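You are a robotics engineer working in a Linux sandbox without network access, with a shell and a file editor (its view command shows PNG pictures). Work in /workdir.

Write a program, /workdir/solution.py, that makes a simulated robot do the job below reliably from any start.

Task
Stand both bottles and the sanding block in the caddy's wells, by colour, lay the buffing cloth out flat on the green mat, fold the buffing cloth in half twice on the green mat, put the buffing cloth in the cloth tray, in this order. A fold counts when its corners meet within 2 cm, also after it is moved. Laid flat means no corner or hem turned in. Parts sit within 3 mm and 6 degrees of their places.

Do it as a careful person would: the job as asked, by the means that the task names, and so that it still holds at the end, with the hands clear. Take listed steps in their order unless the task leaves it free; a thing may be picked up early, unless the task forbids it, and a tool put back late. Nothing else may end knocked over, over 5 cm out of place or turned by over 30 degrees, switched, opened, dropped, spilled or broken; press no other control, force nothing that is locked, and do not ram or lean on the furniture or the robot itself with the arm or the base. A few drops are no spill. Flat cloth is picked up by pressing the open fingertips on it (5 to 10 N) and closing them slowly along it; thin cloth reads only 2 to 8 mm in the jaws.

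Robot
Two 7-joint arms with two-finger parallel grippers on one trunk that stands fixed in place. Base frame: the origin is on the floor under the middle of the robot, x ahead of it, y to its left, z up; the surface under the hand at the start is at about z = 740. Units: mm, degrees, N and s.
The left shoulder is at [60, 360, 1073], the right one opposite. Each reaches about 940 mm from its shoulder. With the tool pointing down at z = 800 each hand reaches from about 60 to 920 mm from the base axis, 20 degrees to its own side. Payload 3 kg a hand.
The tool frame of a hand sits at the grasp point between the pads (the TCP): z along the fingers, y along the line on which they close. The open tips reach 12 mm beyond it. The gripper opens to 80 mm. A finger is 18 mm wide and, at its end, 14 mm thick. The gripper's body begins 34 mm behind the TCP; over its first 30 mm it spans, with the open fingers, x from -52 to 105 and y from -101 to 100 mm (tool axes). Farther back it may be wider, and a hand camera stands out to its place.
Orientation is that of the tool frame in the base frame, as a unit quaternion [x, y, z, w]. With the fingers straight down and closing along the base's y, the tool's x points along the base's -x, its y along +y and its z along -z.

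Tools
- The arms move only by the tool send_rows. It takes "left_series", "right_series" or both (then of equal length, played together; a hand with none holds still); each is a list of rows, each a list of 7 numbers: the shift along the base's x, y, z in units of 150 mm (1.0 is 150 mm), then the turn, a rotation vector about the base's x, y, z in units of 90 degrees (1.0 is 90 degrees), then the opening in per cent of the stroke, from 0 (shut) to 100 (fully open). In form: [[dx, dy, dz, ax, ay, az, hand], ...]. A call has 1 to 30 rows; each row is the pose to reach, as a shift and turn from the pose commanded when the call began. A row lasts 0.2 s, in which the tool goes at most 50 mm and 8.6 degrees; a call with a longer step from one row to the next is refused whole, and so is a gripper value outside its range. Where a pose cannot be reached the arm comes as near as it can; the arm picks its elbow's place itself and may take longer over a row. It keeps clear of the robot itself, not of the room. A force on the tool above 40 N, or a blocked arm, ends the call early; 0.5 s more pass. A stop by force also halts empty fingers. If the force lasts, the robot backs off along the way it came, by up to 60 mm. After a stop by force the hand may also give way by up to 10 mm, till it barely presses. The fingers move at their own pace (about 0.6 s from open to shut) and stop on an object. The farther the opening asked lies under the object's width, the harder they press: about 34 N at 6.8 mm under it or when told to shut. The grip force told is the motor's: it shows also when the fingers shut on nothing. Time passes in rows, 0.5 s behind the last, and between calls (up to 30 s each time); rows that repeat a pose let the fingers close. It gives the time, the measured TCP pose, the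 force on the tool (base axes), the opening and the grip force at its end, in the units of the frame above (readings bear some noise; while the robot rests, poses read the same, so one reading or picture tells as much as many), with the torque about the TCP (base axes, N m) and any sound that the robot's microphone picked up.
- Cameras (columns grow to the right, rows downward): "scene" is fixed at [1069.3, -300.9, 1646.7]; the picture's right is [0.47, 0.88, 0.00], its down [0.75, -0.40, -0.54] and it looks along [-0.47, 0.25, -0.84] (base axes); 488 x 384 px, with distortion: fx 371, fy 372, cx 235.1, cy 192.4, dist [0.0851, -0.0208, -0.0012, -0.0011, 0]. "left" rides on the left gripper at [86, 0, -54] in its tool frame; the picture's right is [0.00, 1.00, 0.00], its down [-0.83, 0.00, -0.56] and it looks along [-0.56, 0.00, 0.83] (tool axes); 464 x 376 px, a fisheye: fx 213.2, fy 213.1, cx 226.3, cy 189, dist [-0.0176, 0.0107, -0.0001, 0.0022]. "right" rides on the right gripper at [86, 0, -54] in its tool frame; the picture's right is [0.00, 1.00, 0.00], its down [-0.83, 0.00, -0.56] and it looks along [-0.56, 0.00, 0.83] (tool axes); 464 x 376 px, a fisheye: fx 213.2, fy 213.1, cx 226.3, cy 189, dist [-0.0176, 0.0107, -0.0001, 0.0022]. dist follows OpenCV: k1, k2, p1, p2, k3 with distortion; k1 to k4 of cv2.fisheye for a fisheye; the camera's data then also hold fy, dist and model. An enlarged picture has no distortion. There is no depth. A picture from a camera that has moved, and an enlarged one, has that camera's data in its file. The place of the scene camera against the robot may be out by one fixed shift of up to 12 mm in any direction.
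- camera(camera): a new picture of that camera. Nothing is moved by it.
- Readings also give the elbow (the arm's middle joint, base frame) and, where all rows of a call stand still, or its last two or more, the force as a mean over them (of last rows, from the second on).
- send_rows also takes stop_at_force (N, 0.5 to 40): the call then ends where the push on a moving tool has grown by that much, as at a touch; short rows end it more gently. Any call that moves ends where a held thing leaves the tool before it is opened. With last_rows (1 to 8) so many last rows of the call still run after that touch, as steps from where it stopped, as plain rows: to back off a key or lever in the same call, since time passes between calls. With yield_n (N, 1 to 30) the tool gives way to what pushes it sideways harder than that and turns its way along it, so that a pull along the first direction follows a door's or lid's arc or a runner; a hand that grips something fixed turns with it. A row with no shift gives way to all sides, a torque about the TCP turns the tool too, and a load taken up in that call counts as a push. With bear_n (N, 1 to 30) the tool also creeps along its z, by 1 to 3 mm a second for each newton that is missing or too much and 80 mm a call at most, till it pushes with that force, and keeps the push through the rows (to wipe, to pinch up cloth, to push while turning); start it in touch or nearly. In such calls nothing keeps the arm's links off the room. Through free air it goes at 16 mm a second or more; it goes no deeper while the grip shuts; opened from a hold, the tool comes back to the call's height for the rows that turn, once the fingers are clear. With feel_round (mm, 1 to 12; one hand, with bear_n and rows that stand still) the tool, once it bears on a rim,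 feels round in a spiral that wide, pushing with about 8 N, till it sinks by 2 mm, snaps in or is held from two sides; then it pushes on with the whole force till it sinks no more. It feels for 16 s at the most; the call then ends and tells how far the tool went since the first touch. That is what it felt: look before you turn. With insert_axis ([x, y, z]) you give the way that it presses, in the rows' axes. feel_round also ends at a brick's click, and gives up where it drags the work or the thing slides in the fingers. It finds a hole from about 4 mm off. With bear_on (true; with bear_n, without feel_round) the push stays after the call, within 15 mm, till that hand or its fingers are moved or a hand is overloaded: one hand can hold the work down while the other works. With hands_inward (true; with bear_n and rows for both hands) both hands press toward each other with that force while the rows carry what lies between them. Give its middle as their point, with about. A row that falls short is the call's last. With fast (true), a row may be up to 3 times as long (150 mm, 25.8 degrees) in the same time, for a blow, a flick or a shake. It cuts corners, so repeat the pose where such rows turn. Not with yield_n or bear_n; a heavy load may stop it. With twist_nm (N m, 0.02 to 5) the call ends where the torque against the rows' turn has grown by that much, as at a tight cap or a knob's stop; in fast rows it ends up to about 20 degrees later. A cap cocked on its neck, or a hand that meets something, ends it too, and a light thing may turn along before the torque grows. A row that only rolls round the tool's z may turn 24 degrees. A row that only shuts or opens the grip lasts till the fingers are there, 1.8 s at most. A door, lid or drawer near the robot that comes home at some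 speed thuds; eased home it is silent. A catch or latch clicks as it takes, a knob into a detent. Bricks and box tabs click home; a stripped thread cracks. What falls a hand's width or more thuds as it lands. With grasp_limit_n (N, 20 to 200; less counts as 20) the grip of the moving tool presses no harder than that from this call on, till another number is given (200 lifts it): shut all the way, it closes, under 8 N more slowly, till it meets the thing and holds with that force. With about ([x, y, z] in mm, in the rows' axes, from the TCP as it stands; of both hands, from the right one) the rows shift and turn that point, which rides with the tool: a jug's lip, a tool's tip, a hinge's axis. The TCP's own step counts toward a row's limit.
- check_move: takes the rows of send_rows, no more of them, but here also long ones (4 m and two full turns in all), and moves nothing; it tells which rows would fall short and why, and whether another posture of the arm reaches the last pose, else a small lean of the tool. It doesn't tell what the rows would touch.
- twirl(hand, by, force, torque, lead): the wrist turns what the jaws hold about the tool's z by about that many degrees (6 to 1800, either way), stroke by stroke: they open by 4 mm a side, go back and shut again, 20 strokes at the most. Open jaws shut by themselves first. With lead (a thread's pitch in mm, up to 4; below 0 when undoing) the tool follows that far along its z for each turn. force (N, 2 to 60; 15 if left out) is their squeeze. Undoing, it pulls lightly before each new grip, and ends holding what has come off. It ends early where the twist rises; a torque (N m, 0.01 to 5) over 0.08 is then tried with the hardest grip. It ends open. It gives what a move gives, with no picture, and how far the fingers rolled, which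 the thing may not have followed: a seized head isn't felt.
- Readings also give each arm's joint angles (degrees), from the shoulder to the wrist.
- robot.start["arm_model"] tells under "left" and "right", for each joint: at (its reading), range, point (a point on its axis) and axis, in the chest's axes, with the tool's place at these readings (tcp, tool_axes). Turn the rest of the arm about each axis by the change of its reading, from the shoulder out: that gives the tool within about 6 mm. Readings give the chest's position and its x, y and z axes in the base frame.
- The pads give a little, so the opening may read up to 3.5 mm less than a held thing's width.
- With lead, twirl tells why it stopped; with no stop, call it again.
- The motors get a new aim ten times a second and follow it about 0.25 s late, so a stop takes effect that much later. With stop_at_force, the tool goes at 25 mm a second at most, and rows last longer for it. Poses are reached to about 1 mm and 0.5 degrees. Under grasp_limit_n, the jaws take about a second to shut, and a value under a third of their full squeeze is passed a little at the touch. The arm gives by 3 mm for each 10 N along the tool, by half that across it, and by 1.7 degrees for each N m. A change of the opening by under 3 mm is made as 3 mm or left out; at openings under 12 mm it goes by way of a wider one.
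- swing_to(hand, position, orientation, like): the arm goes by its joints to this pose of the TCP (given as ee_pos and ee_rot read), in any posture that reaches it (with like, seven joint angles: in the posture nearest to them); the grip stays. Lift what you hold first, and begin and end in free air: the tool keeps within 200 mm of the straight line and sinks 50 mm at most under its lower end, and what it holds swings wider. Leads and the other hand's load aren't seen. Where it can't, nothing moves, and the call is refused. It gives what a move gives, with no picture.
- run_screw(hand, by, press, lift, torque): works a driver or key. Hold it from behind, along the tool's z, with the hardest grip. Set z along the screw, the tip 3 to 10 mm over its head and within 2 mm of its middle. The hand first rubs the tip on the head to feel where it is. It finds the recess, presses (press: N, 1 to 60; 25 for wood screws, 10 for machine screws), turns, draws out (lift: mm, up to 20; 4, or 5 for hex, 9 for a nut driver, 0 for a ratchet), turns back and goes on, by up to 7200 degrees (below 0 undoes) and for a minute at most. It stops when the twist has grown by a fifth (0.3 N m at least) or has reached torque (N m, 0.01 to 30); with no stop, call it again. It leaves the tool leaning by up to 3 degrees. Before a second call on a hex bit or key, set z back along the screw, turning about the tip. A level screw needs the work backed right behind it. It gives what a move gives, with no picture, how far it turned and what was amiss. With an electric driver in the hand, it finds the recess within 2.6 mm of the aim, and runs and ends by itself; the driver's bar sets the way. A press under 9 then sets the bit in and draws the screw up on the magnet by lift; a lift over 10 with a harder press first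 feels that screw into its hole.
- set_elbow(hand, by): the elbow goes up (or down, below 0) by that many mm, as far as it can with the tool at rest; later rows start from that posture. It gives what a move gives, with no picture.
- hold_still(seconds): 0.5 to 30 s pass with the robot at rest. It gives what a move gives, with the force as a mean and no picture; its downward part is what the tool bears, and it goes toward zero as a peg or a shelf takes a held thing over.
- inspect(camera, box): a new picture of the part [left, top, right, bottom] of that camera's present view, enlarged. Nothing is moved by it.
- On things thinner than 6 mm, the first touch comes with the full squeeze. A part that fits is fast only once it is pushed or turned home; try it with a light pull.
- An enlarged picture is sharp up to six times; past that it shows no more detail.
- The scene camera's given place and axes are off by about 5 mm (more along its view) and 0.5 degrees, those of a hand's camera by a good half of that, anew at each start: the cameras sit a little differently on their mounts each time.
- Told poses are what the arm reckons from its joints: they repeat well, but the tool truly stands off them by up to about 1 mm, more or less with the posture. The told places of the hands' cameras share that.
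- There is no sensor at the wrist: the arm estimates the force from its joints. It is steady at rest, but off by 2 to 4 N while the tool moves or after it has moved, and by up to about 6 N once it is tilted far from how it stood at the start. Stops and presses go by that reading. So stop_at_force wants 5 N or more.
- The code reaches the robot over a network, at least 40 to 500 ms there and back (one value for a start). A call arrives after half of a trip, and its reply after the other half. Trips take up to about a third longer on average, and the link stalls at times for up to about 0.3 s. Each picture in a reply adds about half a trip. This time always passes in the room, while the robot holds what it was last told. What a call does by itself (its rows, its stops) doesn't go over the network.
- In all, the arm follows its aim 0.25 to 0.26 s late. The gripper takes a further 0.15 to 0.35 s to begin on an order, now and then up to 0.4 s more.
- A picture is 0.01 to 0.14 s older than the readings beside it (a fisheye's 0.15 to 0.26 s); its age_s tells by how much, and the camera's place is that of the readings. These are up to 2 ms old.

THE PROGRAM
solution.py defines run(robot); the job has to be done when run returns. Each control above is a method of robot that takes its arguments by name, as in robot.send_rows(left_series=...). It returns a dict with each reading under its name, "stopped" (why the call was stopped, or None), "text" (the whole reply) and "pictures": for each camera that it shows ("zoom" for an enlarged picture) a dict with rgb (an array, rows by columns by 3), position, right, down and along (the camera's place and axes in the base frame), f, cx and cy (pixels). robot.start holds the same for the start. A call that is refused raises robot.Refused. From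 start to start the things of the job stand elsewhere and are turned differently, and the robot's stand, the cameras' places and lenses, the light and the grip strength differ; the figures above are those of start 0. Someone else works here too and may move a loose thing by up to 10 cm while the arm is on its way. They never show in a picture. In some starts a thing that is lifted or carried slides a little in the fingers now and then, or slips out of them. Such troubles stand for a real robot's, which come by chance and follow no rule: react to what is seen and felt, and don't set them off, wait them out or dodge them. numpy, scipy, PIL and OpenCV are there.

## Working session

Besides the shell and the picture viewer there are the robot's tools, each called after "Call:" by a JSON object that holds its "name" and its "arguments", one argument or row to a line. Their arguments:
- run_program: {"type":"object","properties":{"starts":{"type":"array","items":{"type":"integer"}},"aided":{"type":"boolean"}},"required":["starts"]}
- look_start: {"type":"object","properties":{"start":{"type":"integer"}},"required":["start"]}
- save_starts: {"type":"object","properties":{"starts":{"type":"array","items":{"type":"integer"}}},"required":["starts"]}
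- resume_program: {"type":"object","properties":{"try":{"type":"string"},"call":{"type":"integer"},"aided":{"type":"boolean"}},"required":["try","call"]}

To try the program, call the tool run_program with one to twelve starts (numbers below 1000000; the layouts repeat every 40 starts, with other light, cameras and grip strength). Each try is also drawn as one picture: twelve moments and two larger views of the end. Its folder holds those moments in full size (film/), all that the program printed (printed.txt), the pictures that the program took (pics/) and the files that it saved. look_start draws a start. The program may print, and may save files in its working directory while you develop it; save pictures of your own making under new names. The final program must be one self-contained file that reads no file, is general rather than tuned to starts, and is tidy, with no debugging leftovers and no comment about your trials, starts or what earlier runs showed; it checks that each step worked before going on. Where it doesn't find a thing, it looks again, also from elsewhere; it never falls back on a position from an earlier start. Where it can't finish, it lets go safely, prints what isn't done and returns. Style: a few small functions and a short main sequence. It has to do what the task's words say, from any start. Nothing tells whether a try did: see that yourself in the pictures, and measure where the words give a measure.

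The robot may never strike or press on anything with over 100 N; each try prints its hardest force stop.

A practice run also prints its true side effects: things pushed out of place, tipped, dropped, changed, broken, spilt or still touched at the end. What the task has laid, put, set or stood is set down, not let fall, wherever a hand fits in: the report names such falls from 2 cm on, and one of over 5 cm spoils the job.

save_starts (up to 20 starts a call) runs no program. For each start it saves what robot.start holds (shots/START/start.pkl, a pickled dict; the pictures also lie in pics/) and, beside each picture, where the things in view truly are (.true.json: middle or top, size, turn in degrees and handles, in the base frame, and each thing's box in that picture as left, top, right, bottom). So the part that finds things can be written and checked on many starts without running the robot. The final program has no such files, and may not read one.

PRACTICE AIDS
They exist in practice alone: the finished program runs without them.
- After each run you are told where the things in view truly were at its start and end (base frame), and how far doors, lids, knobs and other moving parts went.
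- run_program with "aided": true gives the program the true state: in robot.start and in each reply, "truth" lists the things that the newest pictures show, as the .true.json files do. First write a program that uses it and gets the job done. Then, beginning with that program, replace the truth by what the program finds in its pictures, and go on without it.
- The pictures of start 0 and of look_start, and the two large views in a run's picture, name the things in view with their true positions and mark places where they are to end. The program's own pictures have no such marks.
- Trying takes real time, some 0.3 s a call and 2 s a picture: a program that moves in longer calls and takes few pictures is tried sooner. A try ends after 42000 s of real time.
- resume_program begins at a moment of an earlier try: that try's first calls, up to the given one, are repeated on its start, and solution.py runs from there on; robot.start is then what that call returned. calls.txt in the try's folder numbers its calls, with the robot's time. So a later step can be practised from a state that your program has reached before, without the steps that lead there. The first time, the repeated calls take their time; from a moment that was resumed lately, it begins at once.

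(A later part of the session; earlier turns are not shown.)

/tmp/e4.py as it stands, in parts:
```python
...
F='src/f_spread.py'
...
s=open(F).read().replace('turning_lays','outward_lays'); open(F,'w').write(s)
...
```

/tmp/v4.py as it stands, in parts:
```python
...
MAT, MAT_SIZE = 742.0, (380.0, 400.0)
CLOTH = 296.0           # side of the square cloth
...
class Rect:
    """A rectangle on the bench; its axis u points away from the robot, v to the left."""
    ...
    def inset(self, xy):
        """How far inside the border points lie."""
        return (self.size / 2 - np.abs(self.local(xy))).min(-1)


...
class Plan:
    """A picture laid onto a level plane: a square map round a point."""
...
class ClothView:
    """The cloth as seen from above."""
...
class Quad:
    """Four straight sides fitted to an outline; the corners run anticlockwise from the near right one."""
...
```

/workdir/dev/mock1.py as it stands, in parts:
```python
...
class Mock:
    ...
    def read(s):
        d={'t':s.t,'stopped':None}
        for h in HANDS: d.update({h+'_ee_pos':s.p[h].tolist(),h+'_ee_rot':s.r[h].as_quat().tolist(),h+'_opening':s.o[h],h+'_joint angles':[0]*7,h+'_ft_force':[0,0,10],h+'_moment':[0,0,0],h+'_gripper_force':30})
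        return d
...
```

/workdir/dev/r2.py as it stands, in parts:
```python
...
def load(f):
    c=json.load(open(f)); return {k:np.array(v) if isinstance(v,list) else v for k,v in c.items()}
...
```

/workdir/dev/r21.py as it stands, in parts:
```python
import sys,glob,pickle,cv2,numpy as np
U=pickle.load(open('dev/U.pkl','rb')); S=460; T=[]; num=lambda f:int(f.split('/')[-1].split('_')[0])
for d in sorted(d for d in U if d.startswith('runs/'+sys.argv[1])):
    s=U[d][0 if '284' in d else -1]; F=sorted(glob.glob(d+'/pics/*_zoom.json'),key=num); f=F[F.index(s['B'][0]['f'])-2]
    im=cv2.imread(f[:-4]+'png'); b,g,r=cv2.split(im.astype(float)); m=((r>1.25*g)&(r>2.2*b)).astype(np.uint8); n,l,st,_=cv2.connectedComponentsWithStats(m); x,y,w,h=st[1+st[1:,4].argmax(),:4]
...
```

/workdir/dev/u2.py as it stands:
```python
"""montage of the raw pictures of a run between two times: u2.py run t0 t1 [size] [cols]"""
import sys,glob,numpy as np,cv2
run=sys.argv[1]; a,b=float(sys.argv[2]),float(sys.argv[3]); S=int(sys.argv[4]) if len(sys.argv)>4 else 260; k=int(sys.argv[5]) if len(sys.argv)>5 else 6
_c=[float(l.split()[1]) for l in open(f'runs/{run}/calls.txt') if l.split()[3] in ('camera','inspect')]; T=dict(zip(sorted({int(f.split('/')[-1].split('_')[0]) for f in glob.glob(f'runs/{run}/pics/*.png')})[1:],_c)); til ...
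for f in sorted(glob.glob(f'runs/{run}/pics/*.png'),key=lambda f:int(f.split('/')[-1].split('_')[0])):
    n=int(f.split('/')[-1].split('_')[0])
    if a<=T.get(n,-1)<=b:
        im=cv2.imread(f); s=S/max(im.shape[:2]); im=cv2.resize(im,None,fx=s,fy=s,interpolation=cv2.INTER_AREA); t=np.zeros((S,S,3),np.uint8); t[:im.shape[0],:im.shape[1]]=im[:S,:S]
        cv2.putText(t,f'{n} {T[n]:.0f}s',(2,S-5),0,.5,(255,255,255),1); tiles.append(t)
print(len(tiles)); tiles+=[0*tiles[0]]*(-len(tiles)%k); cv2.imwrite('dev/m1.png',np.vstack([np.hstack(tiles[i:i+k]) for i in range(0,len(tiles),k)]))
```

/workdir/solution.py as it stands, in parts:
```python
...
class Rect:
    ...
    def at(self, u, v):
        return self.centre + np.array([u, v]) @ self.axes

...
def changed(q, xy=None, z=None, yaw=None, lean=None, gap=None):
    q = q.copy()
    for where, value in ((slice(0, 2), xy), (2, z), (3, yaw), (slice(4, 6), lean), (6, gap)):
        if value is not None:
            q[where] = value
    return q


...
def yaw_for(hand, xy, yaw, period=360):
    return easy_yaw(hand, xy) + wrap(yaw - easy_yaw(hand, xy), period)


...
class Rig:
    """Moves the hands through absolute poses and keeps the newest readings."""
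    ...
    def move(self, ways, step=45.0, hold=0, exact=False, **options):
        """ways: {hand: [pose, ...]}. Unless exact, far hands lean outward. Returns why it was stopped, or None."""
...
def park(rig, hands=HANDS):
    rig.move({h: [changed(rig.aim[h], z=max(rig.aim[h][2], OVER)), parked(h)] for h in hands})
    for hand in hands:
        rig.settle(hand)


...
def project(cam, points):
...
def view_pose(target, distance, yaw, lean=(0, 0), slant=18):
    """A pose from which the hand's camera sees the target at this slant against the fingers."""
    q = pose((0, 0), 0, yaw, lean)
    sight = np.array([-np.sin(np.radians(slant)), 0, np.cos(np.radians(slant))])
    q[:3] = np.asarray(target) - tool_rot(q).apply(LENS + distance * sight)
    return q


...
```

View /workdir/dev/m1.png

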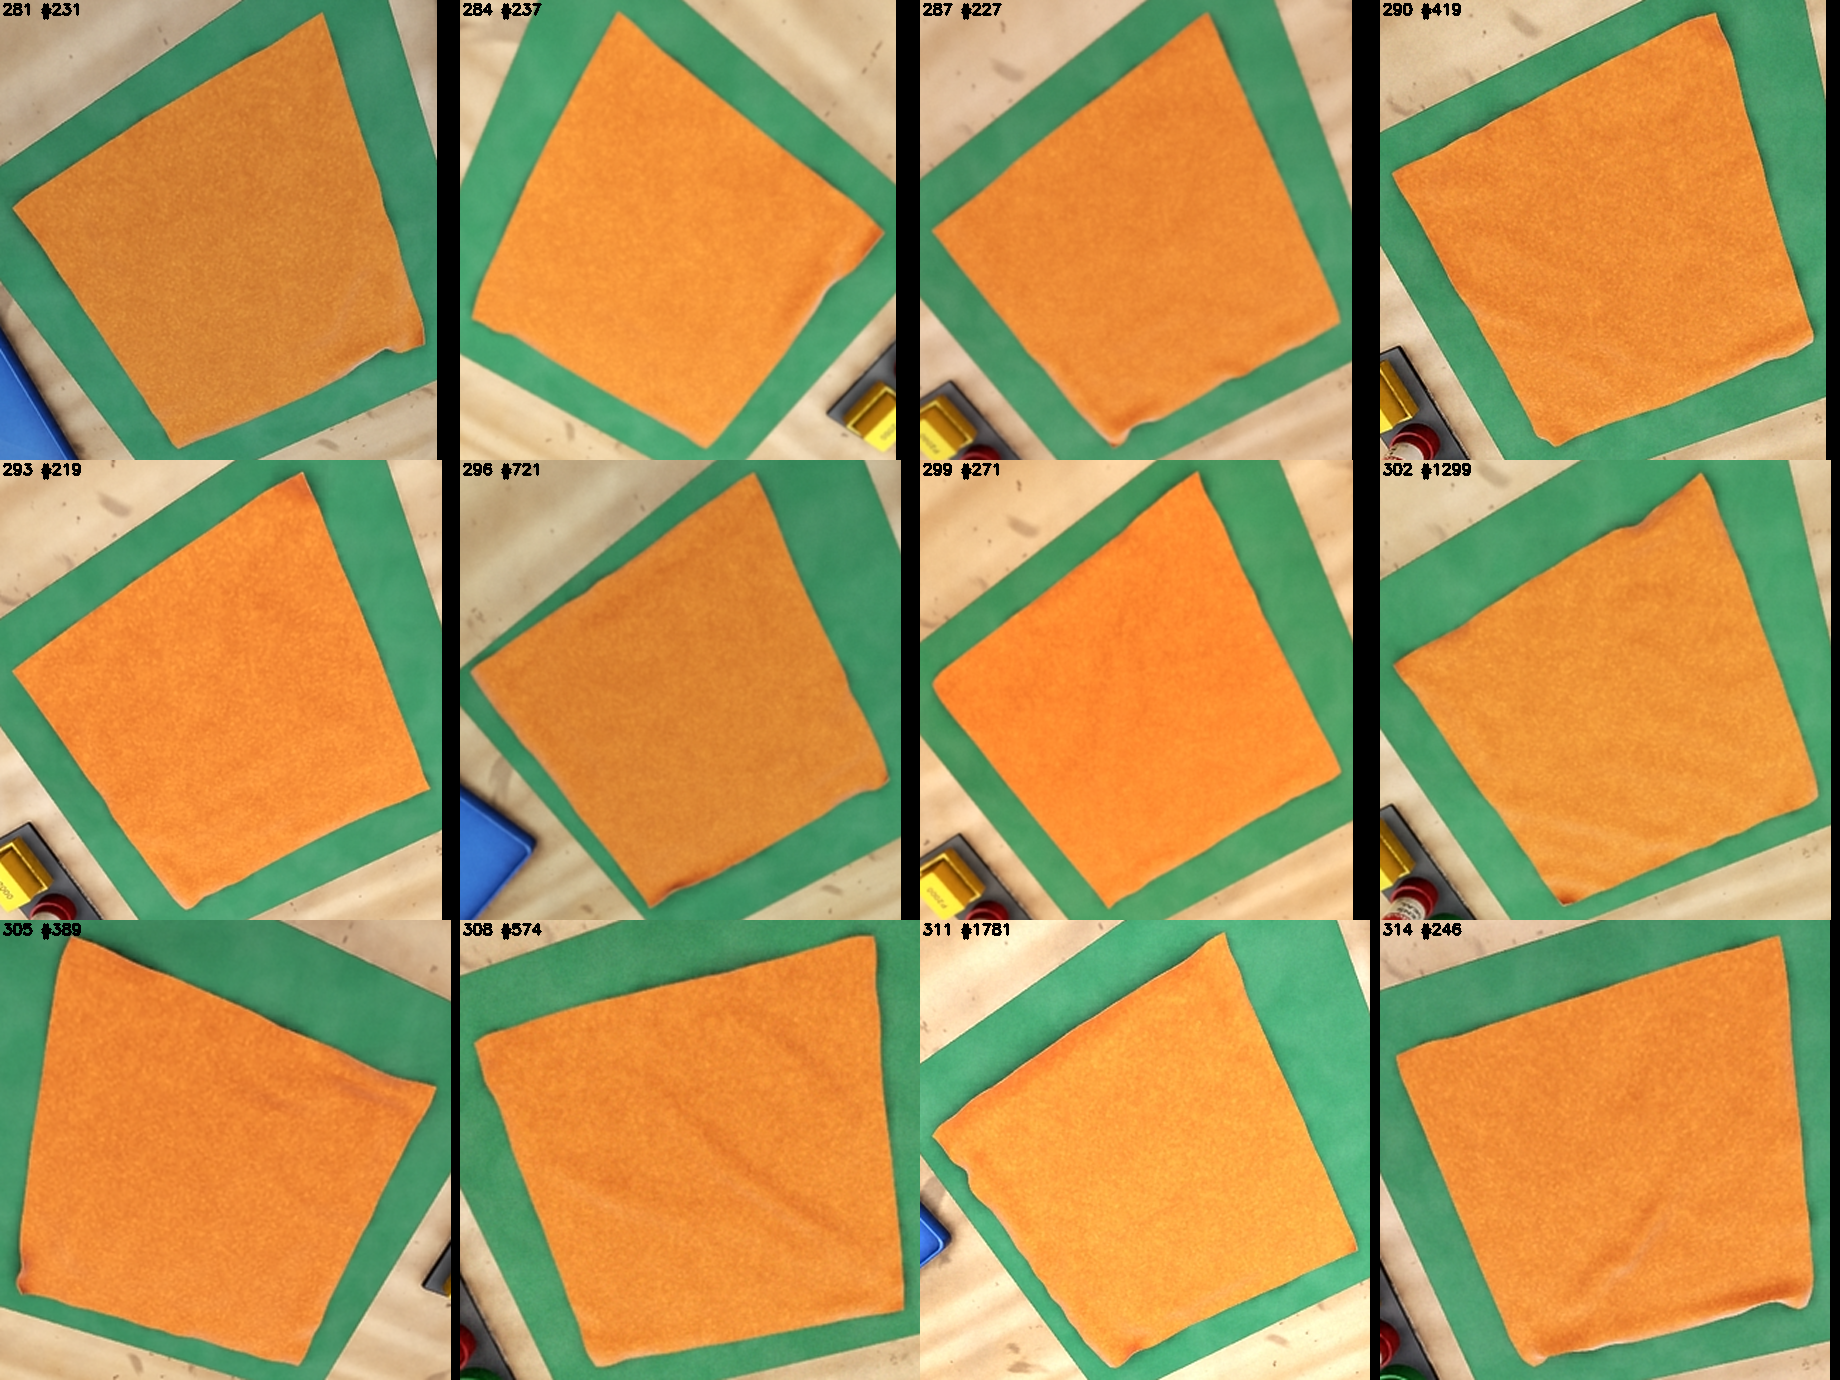

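```bash
cd /workdir && cat > /tmp/q5.py <<'E'
import sys,glob,pickle,cv2,json,numpy as np
sys.path.insert(0,'/tmp'); from v4 import *
U=pickle.load(open('dev/U.pkl','rb')); num=lambda f:int(f.split('/')[-1].split('_')[0])
M={281:(676,40,0),284:(695,-17,-4),287:(705,66,6),290:(627,96,-3),293:(638,34,-2),296:(739,107,11),299:(613,19,-1),302:(702,38,-2),305:(744,-1,8),308:(725,62,-10),311:(708,167,12),314:(731,60,-10)}
for n,m in M.items():
    d=f'runs/207_start{n}'; s=U[d][0 if n==284 else -1]; F=sorted(glob.glob(d+'/pics/*_zoom.json'),key=num); mat=Rect(m[:2],m[2],MAT_SIZE); out=[]
    for f in F[F.index(s['B'][0]['f'])-2],F[F.index(U[d][-1]['square'][0]['f'])-2],F[F.index(U[d][-1]['tray'][0]['f'])-2]:
        c={k:np.array(v) if isinstance(v,list) else v for k,v in json.load(open(f)).items()}; c['rgb']=cv2.imread(f[:-4]+'png')[...,::-1].copy()
        v=ClothView(Plan(c,mat.centre,275,MAT+2),mat); q=Quad(v.outline)
        out.append((np.round(q.spans).tolist(),round(v.area/CLOTH**2,3),round(q.blunt),'over',round(-mat.inset(v.outline).min())))
    print(n,out[0],out[1][-1],out[2][-1])
a=cv2.imread('runs/207_start314/pics/246_zoom.png'); h,w=a.shape[:2]; a=a[int(.6*h):int(.95*h),int(.2*w):int(.85*w)]; a=cv2.resize(a,None,fx=1200/a.shape[1],fy=1200/a.shape[1],interpolation=cv2.INTER_CUBIC)
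b=[cv2.resize(cv2.imread(f'runs/207_start305/pics/{k}_zoom.png'),(600,600)) for k in (600,602)]
cv2.imwrite('dev/m1.png',np.vstack([a,np.hstack(b)]))
E
python3 /tmp/q5.py
```

```text
281 ([295.0, 297.0], np.float64(1.003), 8, 'over', -31) -20 -47
284 ([293.0, 295.0], np.float64(0.995), 7, 'over', -37) -18 -68
287 ([296.0, 297.0], np.float64(1.009), 6, 'over', -29) -12 -54
290 ([295.0, 297.0], np.float64(1.003), 8, 'over', -24) -23 -33
293 ([292.0, 293.0], np.float64(0.98), 6, 'over', -34) -11 -34
296 ([292.0, 292.0], np.float64(0.98), 4, 'over', -11) 4 8
299 ([294.0, 295.0], np.float64(0.999), 6, 'over', -28) -6 -36
302 ([292.0, 295.0], np.float64(0.989), 5, 'over', -34) -26 -40
305 ([288.0, 292.0], np.float64(0.966), 8, 'over', -25) 0 -53
308 ([297.0, 299.0], np.float64(1.019), 6, 'over', -34) 2 -14
311 ([289.0, 291.0], np.float64(0.969), 6, 'over', -24) -14 -8
314 ([284.0, 290.0], np.float64(0.948), 8, 'over', -41) -14 -29
```

View /workdir/dev/m1.png

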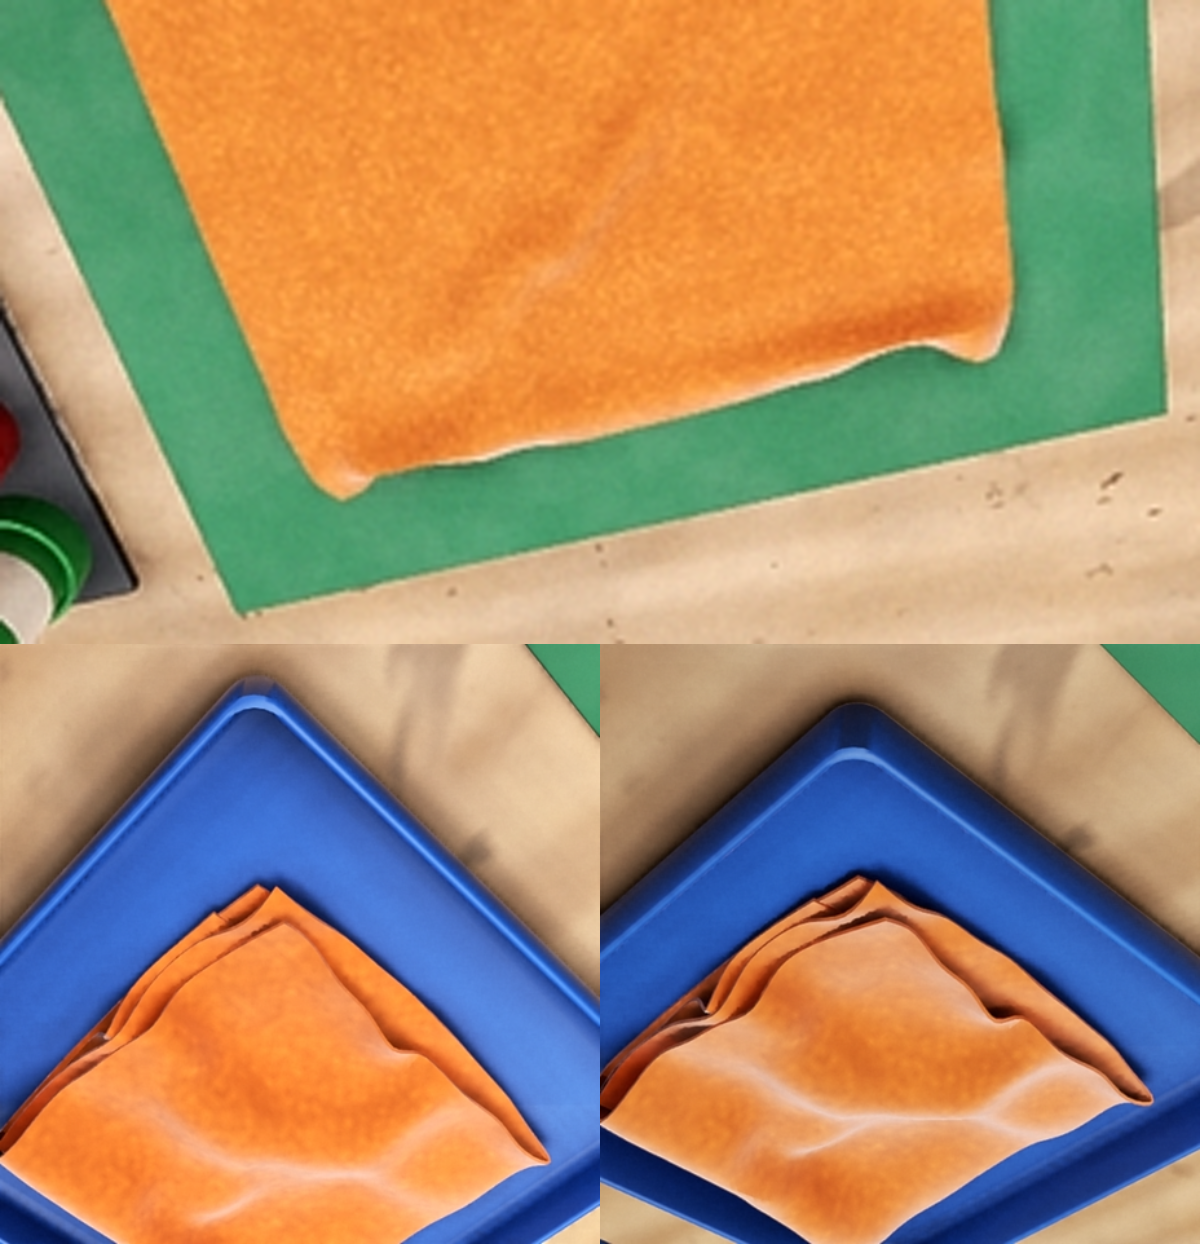

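```bash
cd /workdir && python3 - <<'E'
import glob
run='207_start314'
c=[l.split() for l in open(f'runs/{run}/calls.txt') if l.split()[3] in ('camera','inspect')]
N=sorted({int(f.split('/')[-1].split('_')[0]) for f in glob.glob(f'runs/{run}/pics/*.png')})[1:]
print([(n,x[0],x[1]) for n,x in zip(N,c) if 150<n<275])
E
python3 dev/u2.py 207_start314 330 530 400 4; grep -n "def view_pose" -A10 src/b_see.py; grep -n "def picture" -A22 src/b_see.py
```

```text
[(163, '130', '282.8'), (177, '142', '313.2'), (179, '144', '314.9'), (199, '162', '357.4'), (201, '164', '359.2'), (219, '180', '399.4'), (230, '190', '424.1'), (246, '204', '457.4'), (261, '218', '501.2'), (262, '219', '501.3'), (264, '221', '503.4'), (265, '222', '503.6')]
9
49:def view_pose(target, distance, yaw, lean=(0, 0), slant=18):
50-    """A pose from which the hand's camera sees the target at this slant against the fingers."""
51-    q = pose((0, 0), 0, yaw, lean)
52-    sight = np.array([-np.sin(np.radians(slant)), 0, np.cos(np.radians(slant))])
53-    q[:3] = np.asarray(target) - tool_rot(q).apply(LENS + distance * sight)
54-    return q
55-
56-
57-def hsv(rgb):
58-    """Hue in degrees, saturation and value from 0 to 1."""
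59-    return cv2.split(cv2.cvtColor(rgb.astype(np.float32) / 255, cv2.COLOR_RGB2HSV))
34:def picture(rig, hand, points=None):
35-    """A picture of a hand's camera; with points, an enlarged one of the part that holds them."""
36-    if points is None:
37-        cam = rig.robot.camera(camera=hand)['pictures'][hand]
38-    else:
39-        start = rig.robot.start
40-        whole = turned(start['pictures'][hand], rig.rot(hand) * Rot.from_quat(start[hand + '_ee_rot']).inv(),
41-                       rig.pos(hand) + rig.rot(hand).apply(LENS))
42-        size, uv = np.array(whole['rgb'].shape[1::-1]), project(whole, points)
43-        low, high = np.clip(uv.min(0), 0, size - 24), np.clip(uv.max(0) + 1, 24, size)
44-        box = [int(v) for v in (*low, *np.maximum(high, low + 24))]
45-        cam = rig.robot.inspect(camera=hand, box=box)['pictures']['zoom']
46-    return remounted(dict(cam, tool=rig.rot(hand)), rig.mount[hand])
47-
48-
49-def view_pose(target, distance, yaw, lean=(0, 0), slant=18):
50-    """A pose from which the hand's camera sees the target at this slant against the fingers."""
51-    q = pose((0, 0), 0, yaw, lean)
52-    sight = np.array([-np.sin(np.radians(slant)), 0, np.cos(np.radians(slant))])
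53-    q[:3] = np.asarray(target) - tool_rot(q).apply(LENS + distance * sight)
54-    return q
55-
56-
```

View /workdir/dev/m1.png

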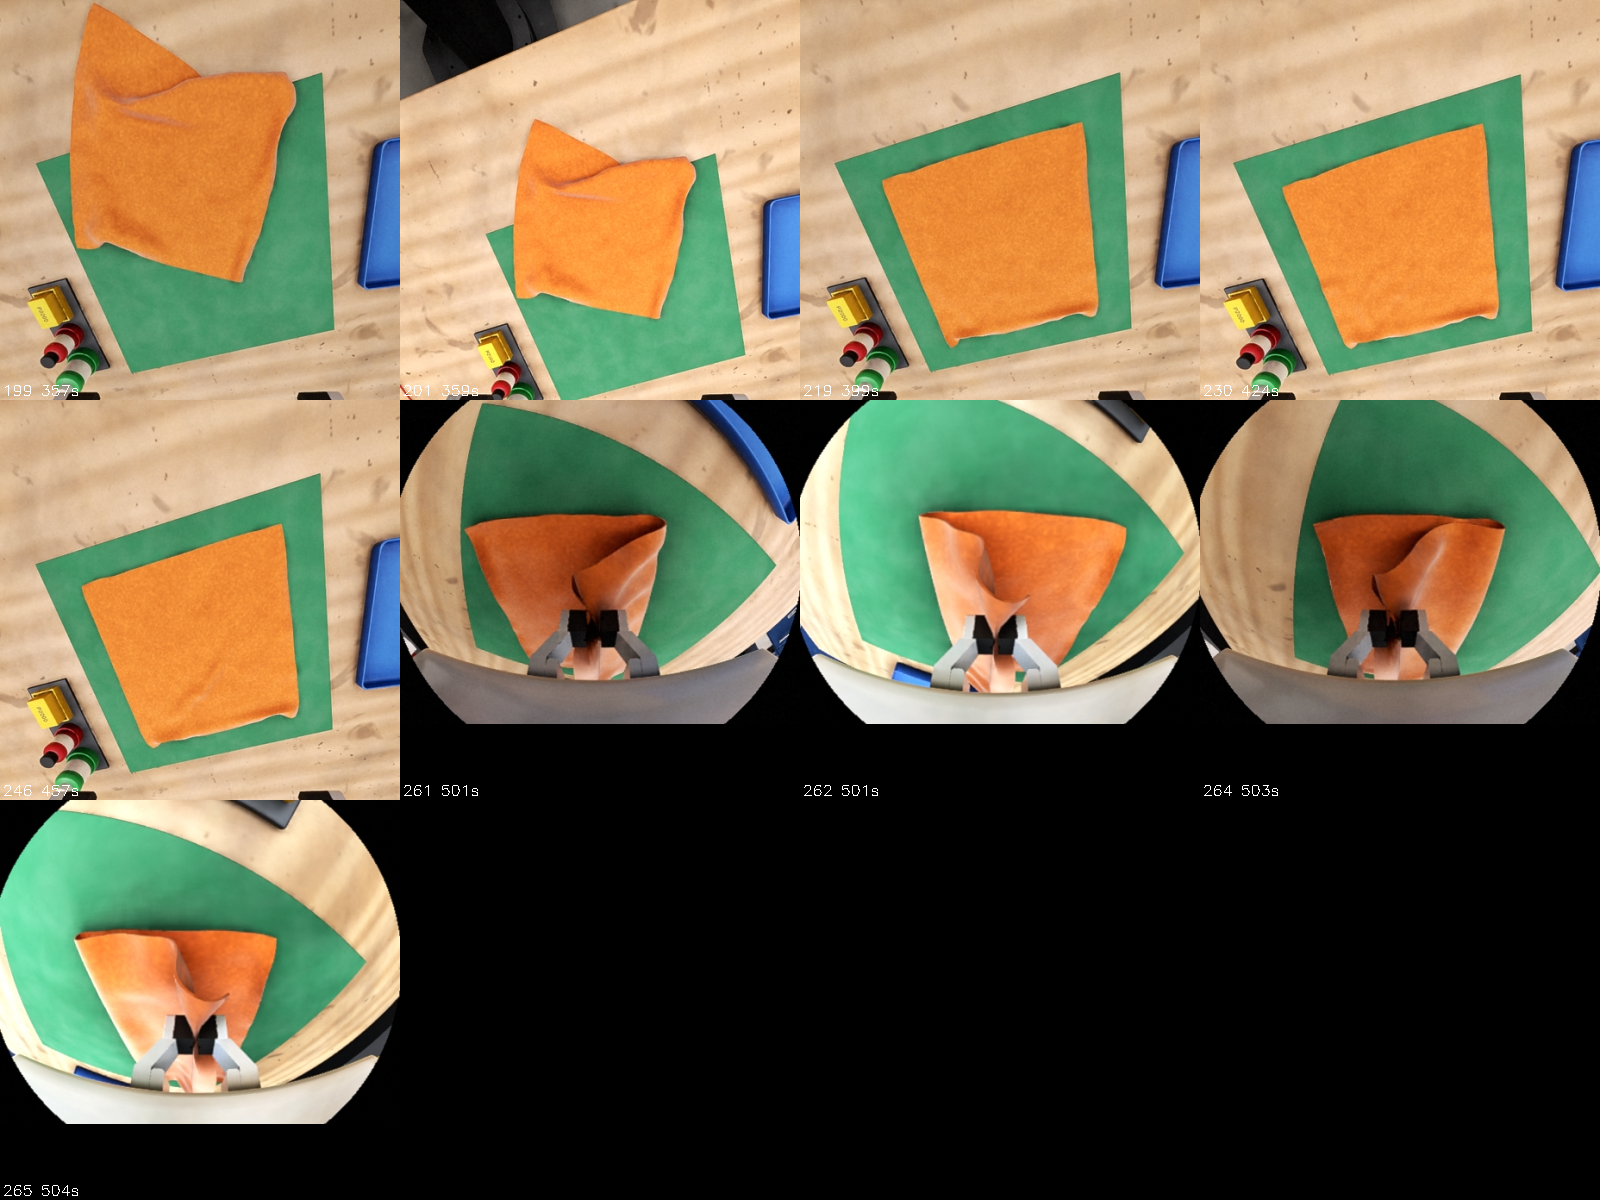

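```bash
cd /workdir && cp old/final_v4.py solution.py && cat >> solution.py <<'E'


def run(robot):
    rig = Rig(robot)
    mat = Rect((731, 60), -10, MAT_SIZE)
    park(rig)
    for hand, v, yaw in (('left', 90, -100), ('right', -90, 80)):
        park(rig)
        xy = mat.at(125, v)
        q = view_pose([*xy, MAT], 360, yaw_for(hand, xy, yaw), slant=48)
        print(rig.move({hand: [changed(q, z=1000), q]}, hold=2))
        robot.inspect(camera=hand, box=[150, 50, 310, 220])
        robot.camera(camera=hand)
    park(rig)
    r = robot.camera(camera='scene')
    print([t for t in r['truth'] if 'buffing' in str(t)] if isinstance(r['truth'], list) else r['truth'])
    raise RuntimeError('test only')
E
```

```text
(no output)
```

Call:
{"name": "resume_program", "arguments": {
  "try": "207_start314",
  "call": 204,
  "aided": true
}}

```text
start 314: the program crashed; ended at 479 s after 11 calls; force stops 0; side effects: none; picture: runs/208_start314/film.png
truly, at the start (base frame, mm): polish bottle middle [923.0, -329.0, 790.0], turned 32.0 degrees; sealant bottle middle [511.0, -314.0, 786.0], turned -101.0 degrees; sanding block middle [611.0, -317.0, 763.0], turned 160.0 degrees; buffing cloth middle [755.0, -5.0, 763.0], its own corners [[795.0, -40.0, 743.0], [845.0, 33.0, 752.0], [697.0, -43.0, 747.0], [717.0, -102.0, 744.0]], 21% lying open; green mat top [731.0, 60.0, 742.0], turned 80.0 degrees; cloth tray top [813.0, 406.0, 744.0], turned 73.0 degrees; right lamp cluster middle [503.0, -493.0, 804.0], turned 80.0 degrees; red plug middle [612.0, -442.0, 746.0], turned 80.0 degrees; red plug middle [603.0, -491.0, 746.0], turned 80.0 degrees; blue plug middle [594.0, -540.0, 746.0], turned 80.0 degrees; red test lead middle [724.0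, -488.0, 742.0]; polishing caddy middle [752.0, -218.0, 754.0], turned 170.0 degrees; blue plug middle [585.0, -589.0, 746.0], turned 80.0 degrees; blue test lead middle [707.0, -586.0, 742.0]; green plug middle [576.0, -639.0, 746.0], turned 80.0 degrees; wiring chart middle [305.0, -666.0, 930.0], turned 80.0 degrees
truly, at the end (base frame, mm): polish bottle middle [813.0, -230.0, 798.0], turned 75.0 degrees; sealant bottle middle [756.0, -219.0, 794.0], turned 13.0 degrees; sanding block middle [694.0, -207.0, 771.0], turned -10.0 degrees; buffing cloth middle [728.0, 59.0, 744.0], its own corners [[848.0, -99.0, 743.0], [560.0, -59.0, 743.0], [609.0, 229.0, 743.0], [896.0, 167.0, 743.0]], 96% lying open; green mat top [731.0, 60.0, 742.0], turned 80.0 degrees; cloth tray top [813.0, 406.0, 744.0], turned 73.0 degrees; right lamp cluster middle [503.0, -493.0, 804.0], turned 80.0 degrees; wiring chart middle [305.0, -666.0, 930.0], turned 80.0 degrees
None
None
[{'name': 'buffing cloth', 'centre': [728.0, 59.0, 744.0], 'corners': [[848.0, -99.0, 743.0], [896.0, 167.0, 743.0], [609.0, 229.0, 743.0], [560.0, -59.0, 743.0]], 'top_z': 758.0, 'own_corners': [[848.0, -99.0, 743.0], [560.0, -59.0, 743.0], [609.0, 229.0, 743.0], [896.0, 167.0, 743.0]], 'lies_open': 0.96}]
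Traceback (most recent call last):
  File "solution.py", line 2153, in run
    raise RuntimeError('test only')
RuntimeError: test only
```

```bash
cd /workdir && cp old/final_v4.py solution.py; d=$(ls -dt runs/*314* | head -1); echo $d; ls $d/pics | tail; cat $d/printed.txt | head; python3 - $d <<'E'
import sys,glob,cv2,numpy as np
F=sorted(glob.glob(sys.argv[1]+'/pics/*_zoom.png'))[-2:]
cv2.imwrite('dev/m1.png',np.hstack([cv2.resize(cv2.imread(f),(800,850),interpolation=cv2.INTER_CUBIC) for f in F]))
E
```

```text
runs/208_start314
251_zoom.json
251_zoom.png
252_left.json
252_left.png
255_zoom.json
255_zoom.png
256_right.json
256_right.png
258_scene.json
258_scene.png
None
None
[{'name': 'buffing cloth', 'centre': [728.0, 59.0, 744.0], 'corners': [[848.0, -99.0, 743.0], [896.0, 167.0, 743.0], [609.0, 229.0, 743.0], [560.0, -59.0, 743.0]], 'top_z': 758.0, 'own_corners': [[848.0, -99.0, 743.0], [560.0, -59.0, 743.0], [609.0, 229.0, 743.0], [896.0, 167.0, 743.0]], 'lies_open': 0.96}]
Traceback (most recent call last):
  File "solution.py", line 2153, in run
    raise RuntimeError('test only')
```

View /workdir/dev/m1.png

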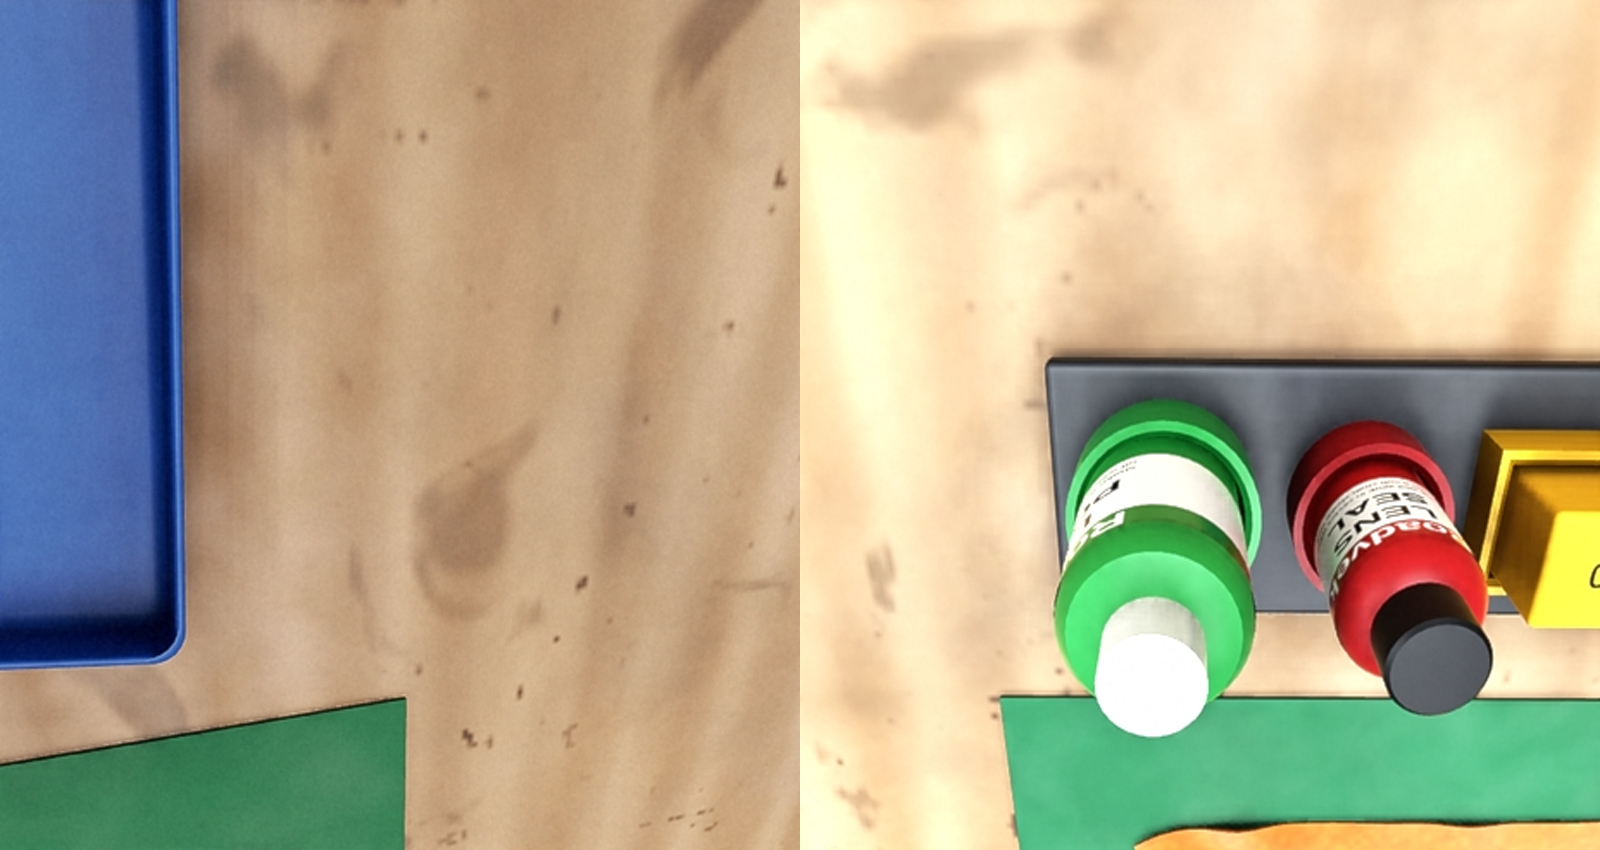

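```bash
cd /workdir && cp old/final_v4.py solution.py && cat >> solution.py <<'E'


def run(robot):
    rig = Rig(robot)
    mat = Rect((731, 60), -10, MAT_SIZE)
    park(rig)
    for hand, v, yaw in (('left', 100, -100), ('right', -100, 30), ('left', 100, -190), ('right', -100, 150)):
        park(rig)
        xy = mat.at(130, v)
        q = view_pose([*xy, MAT], 360, yaw_for(hand, xy, yaw), slant=48 if abs(yaw)<120 else 25)
        print(rig.move({hand: [changed(q, z=1000), q]}, hold=2))
        c = robot.camera(camera=hand)['pictures'][hand]
        u, v = project({k: np.array(x) if isinstance(x, list) else x for k, x in c.items()}, np.array([[*xy, MAT]]))[0]
        robot.inspect(camera=hand, box=[int(u-45), int(v-45), int(u+45), int(v+45)])
    raise RuntimeError('test only')
E
```

```text
(no output)
```

Call:
{"name": "resume_program", "arguments": {
  "try": "207_start314",
  "call": 204,
  "aided": true
}}

```text
start 314: the program crashed; ended at 499 s after 18 calls; force stops 0; side effects: none; picture: runs/209_start314/film.png
truly, at the start (base frame, mm): polish bottle middle [923.0, -329.0, 790.0], turned 32.0 degrees; sealant bottle middle [511.0, -314.0, 786.0], turned -101.0 degrees; sanding block middle [611.0, -317.0, 763.0], turned 160.0 degrees; buffing cloth middle [755.0, -5.0, 763.0], its own corners [[795.0, -40.0, 743.0], [845.0, 33.0, 752.0], [697.0, -43.0, 747.0], [717.0, -102.0, 744.0]], 21% lying open; green mat top [731.0, 60.0, 742.0], turned 80.0 degrees; cloth tray top [813.0, 406.0, 744.0], turned 73.0 degrees; right lamp cluster middle [503.0, -493.0, 804.0], turned 80.0 degrees; red plug middle [612.0, -442.0, 746.0], turned 80.0 degrees; red plug middle [603.0, -491.0, 746.0], turned 80.0 degrees; blue plug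 middle [594.0, -540.0, 746.0], turned 80.0 degrees; red test lead middle [724.0, -488.0, 742.0]; polishing caddy middle [752.0, -218.0, 754.0], turned 170.0 degrees; blue plug middle [585.0, -589.0, 746.0], turned 80.0 degrees; blue test lead middle [707.0, -586.0, 742.0]; green plug middle [576.0, -639.0, 746.0], turned 80.0 degrees; wiring chart middle [305.0, -666.0, 930.0], turned 80.0 degrees
truly, at the end (base frame, mm): polish bottle middle [813.0, -230.0, 798.0], turned 75.0 degrees; sealant bottle middle [756.0, -219.0, 794.0], turned 13.0 degrees; sanding block middle [694.0, -207.0, 771.0], turned -10.0 degrees; buffing cloth middle [728.0, 59.0, 744.0], its own corners [[848.0, -99.0, 743.0], [560.0, -59.0, 743.0], [609.0, 229.0, 743.0], [896.0, 167.0, 743.0]], 96% lying open; green mat top [731.0, 60.0, 742.0], turned 80.0 degrees; cloth tray top [813.0, 406.0, 744.0], turned 73.0 degrees; polishing caddy middle [751.0, -218.0, 754.0], turned 170.0 degrees
None
None
None
None
Traceback (most recent call last):
  File "solution.py", line 2151, in run
    raise RuntimeError('test only')
RuntimeError: test only
```

```bash
cd /workdir && cp old/final_v4.py solution.py; d=$(ls -dt runs/*314* | head -1); echo $d; python3 - $d <<'E'
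import sys,glob,cv2,numpy as np
F=sorted(glob.glob(sys.argv[1]+'/pics/*_zoom.png'))[-4:]
T=[cv2.resize(cv2.imread(f),(600,600),interpolation=cv2.INTER_CUBIC) for f in F]
cv2.imwrite('dev/m1.png',np.vstack([np.hstack(T[:2]),np.hstack(T[2:])]))
E
```

```text
runs/209_start314
```

View /workdir/dev/m1.png

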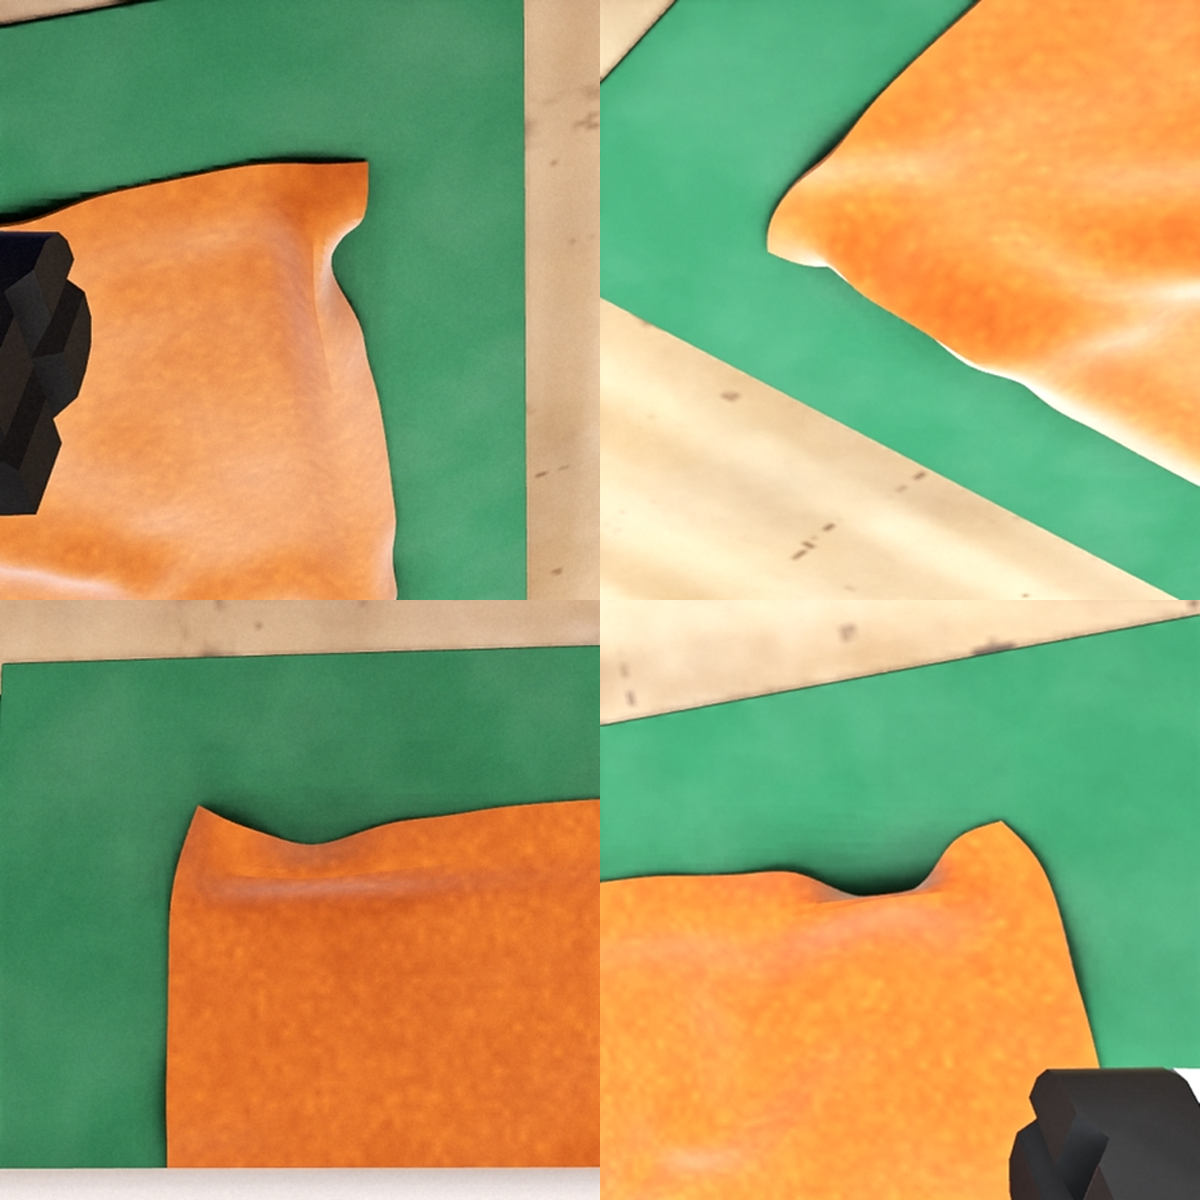

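```bash
cd /workdir && cmp solution.py old/final_v4.py && echo same && python3 -c "import ast;ast.parse(open('solution.py').read());print('parses')" && wc -l solution.py && grep -nE "open\(|truth|pickle|imwrite|\.save\(|^import|^from" solution.py
```

```text
same
parses
2136 solution.py
6:import itertools
8:import cv2
9:import numpy as np
10:from scipy import ndimage, optimize
11:from scipy.spatial.transform import Rotation as Rot
```

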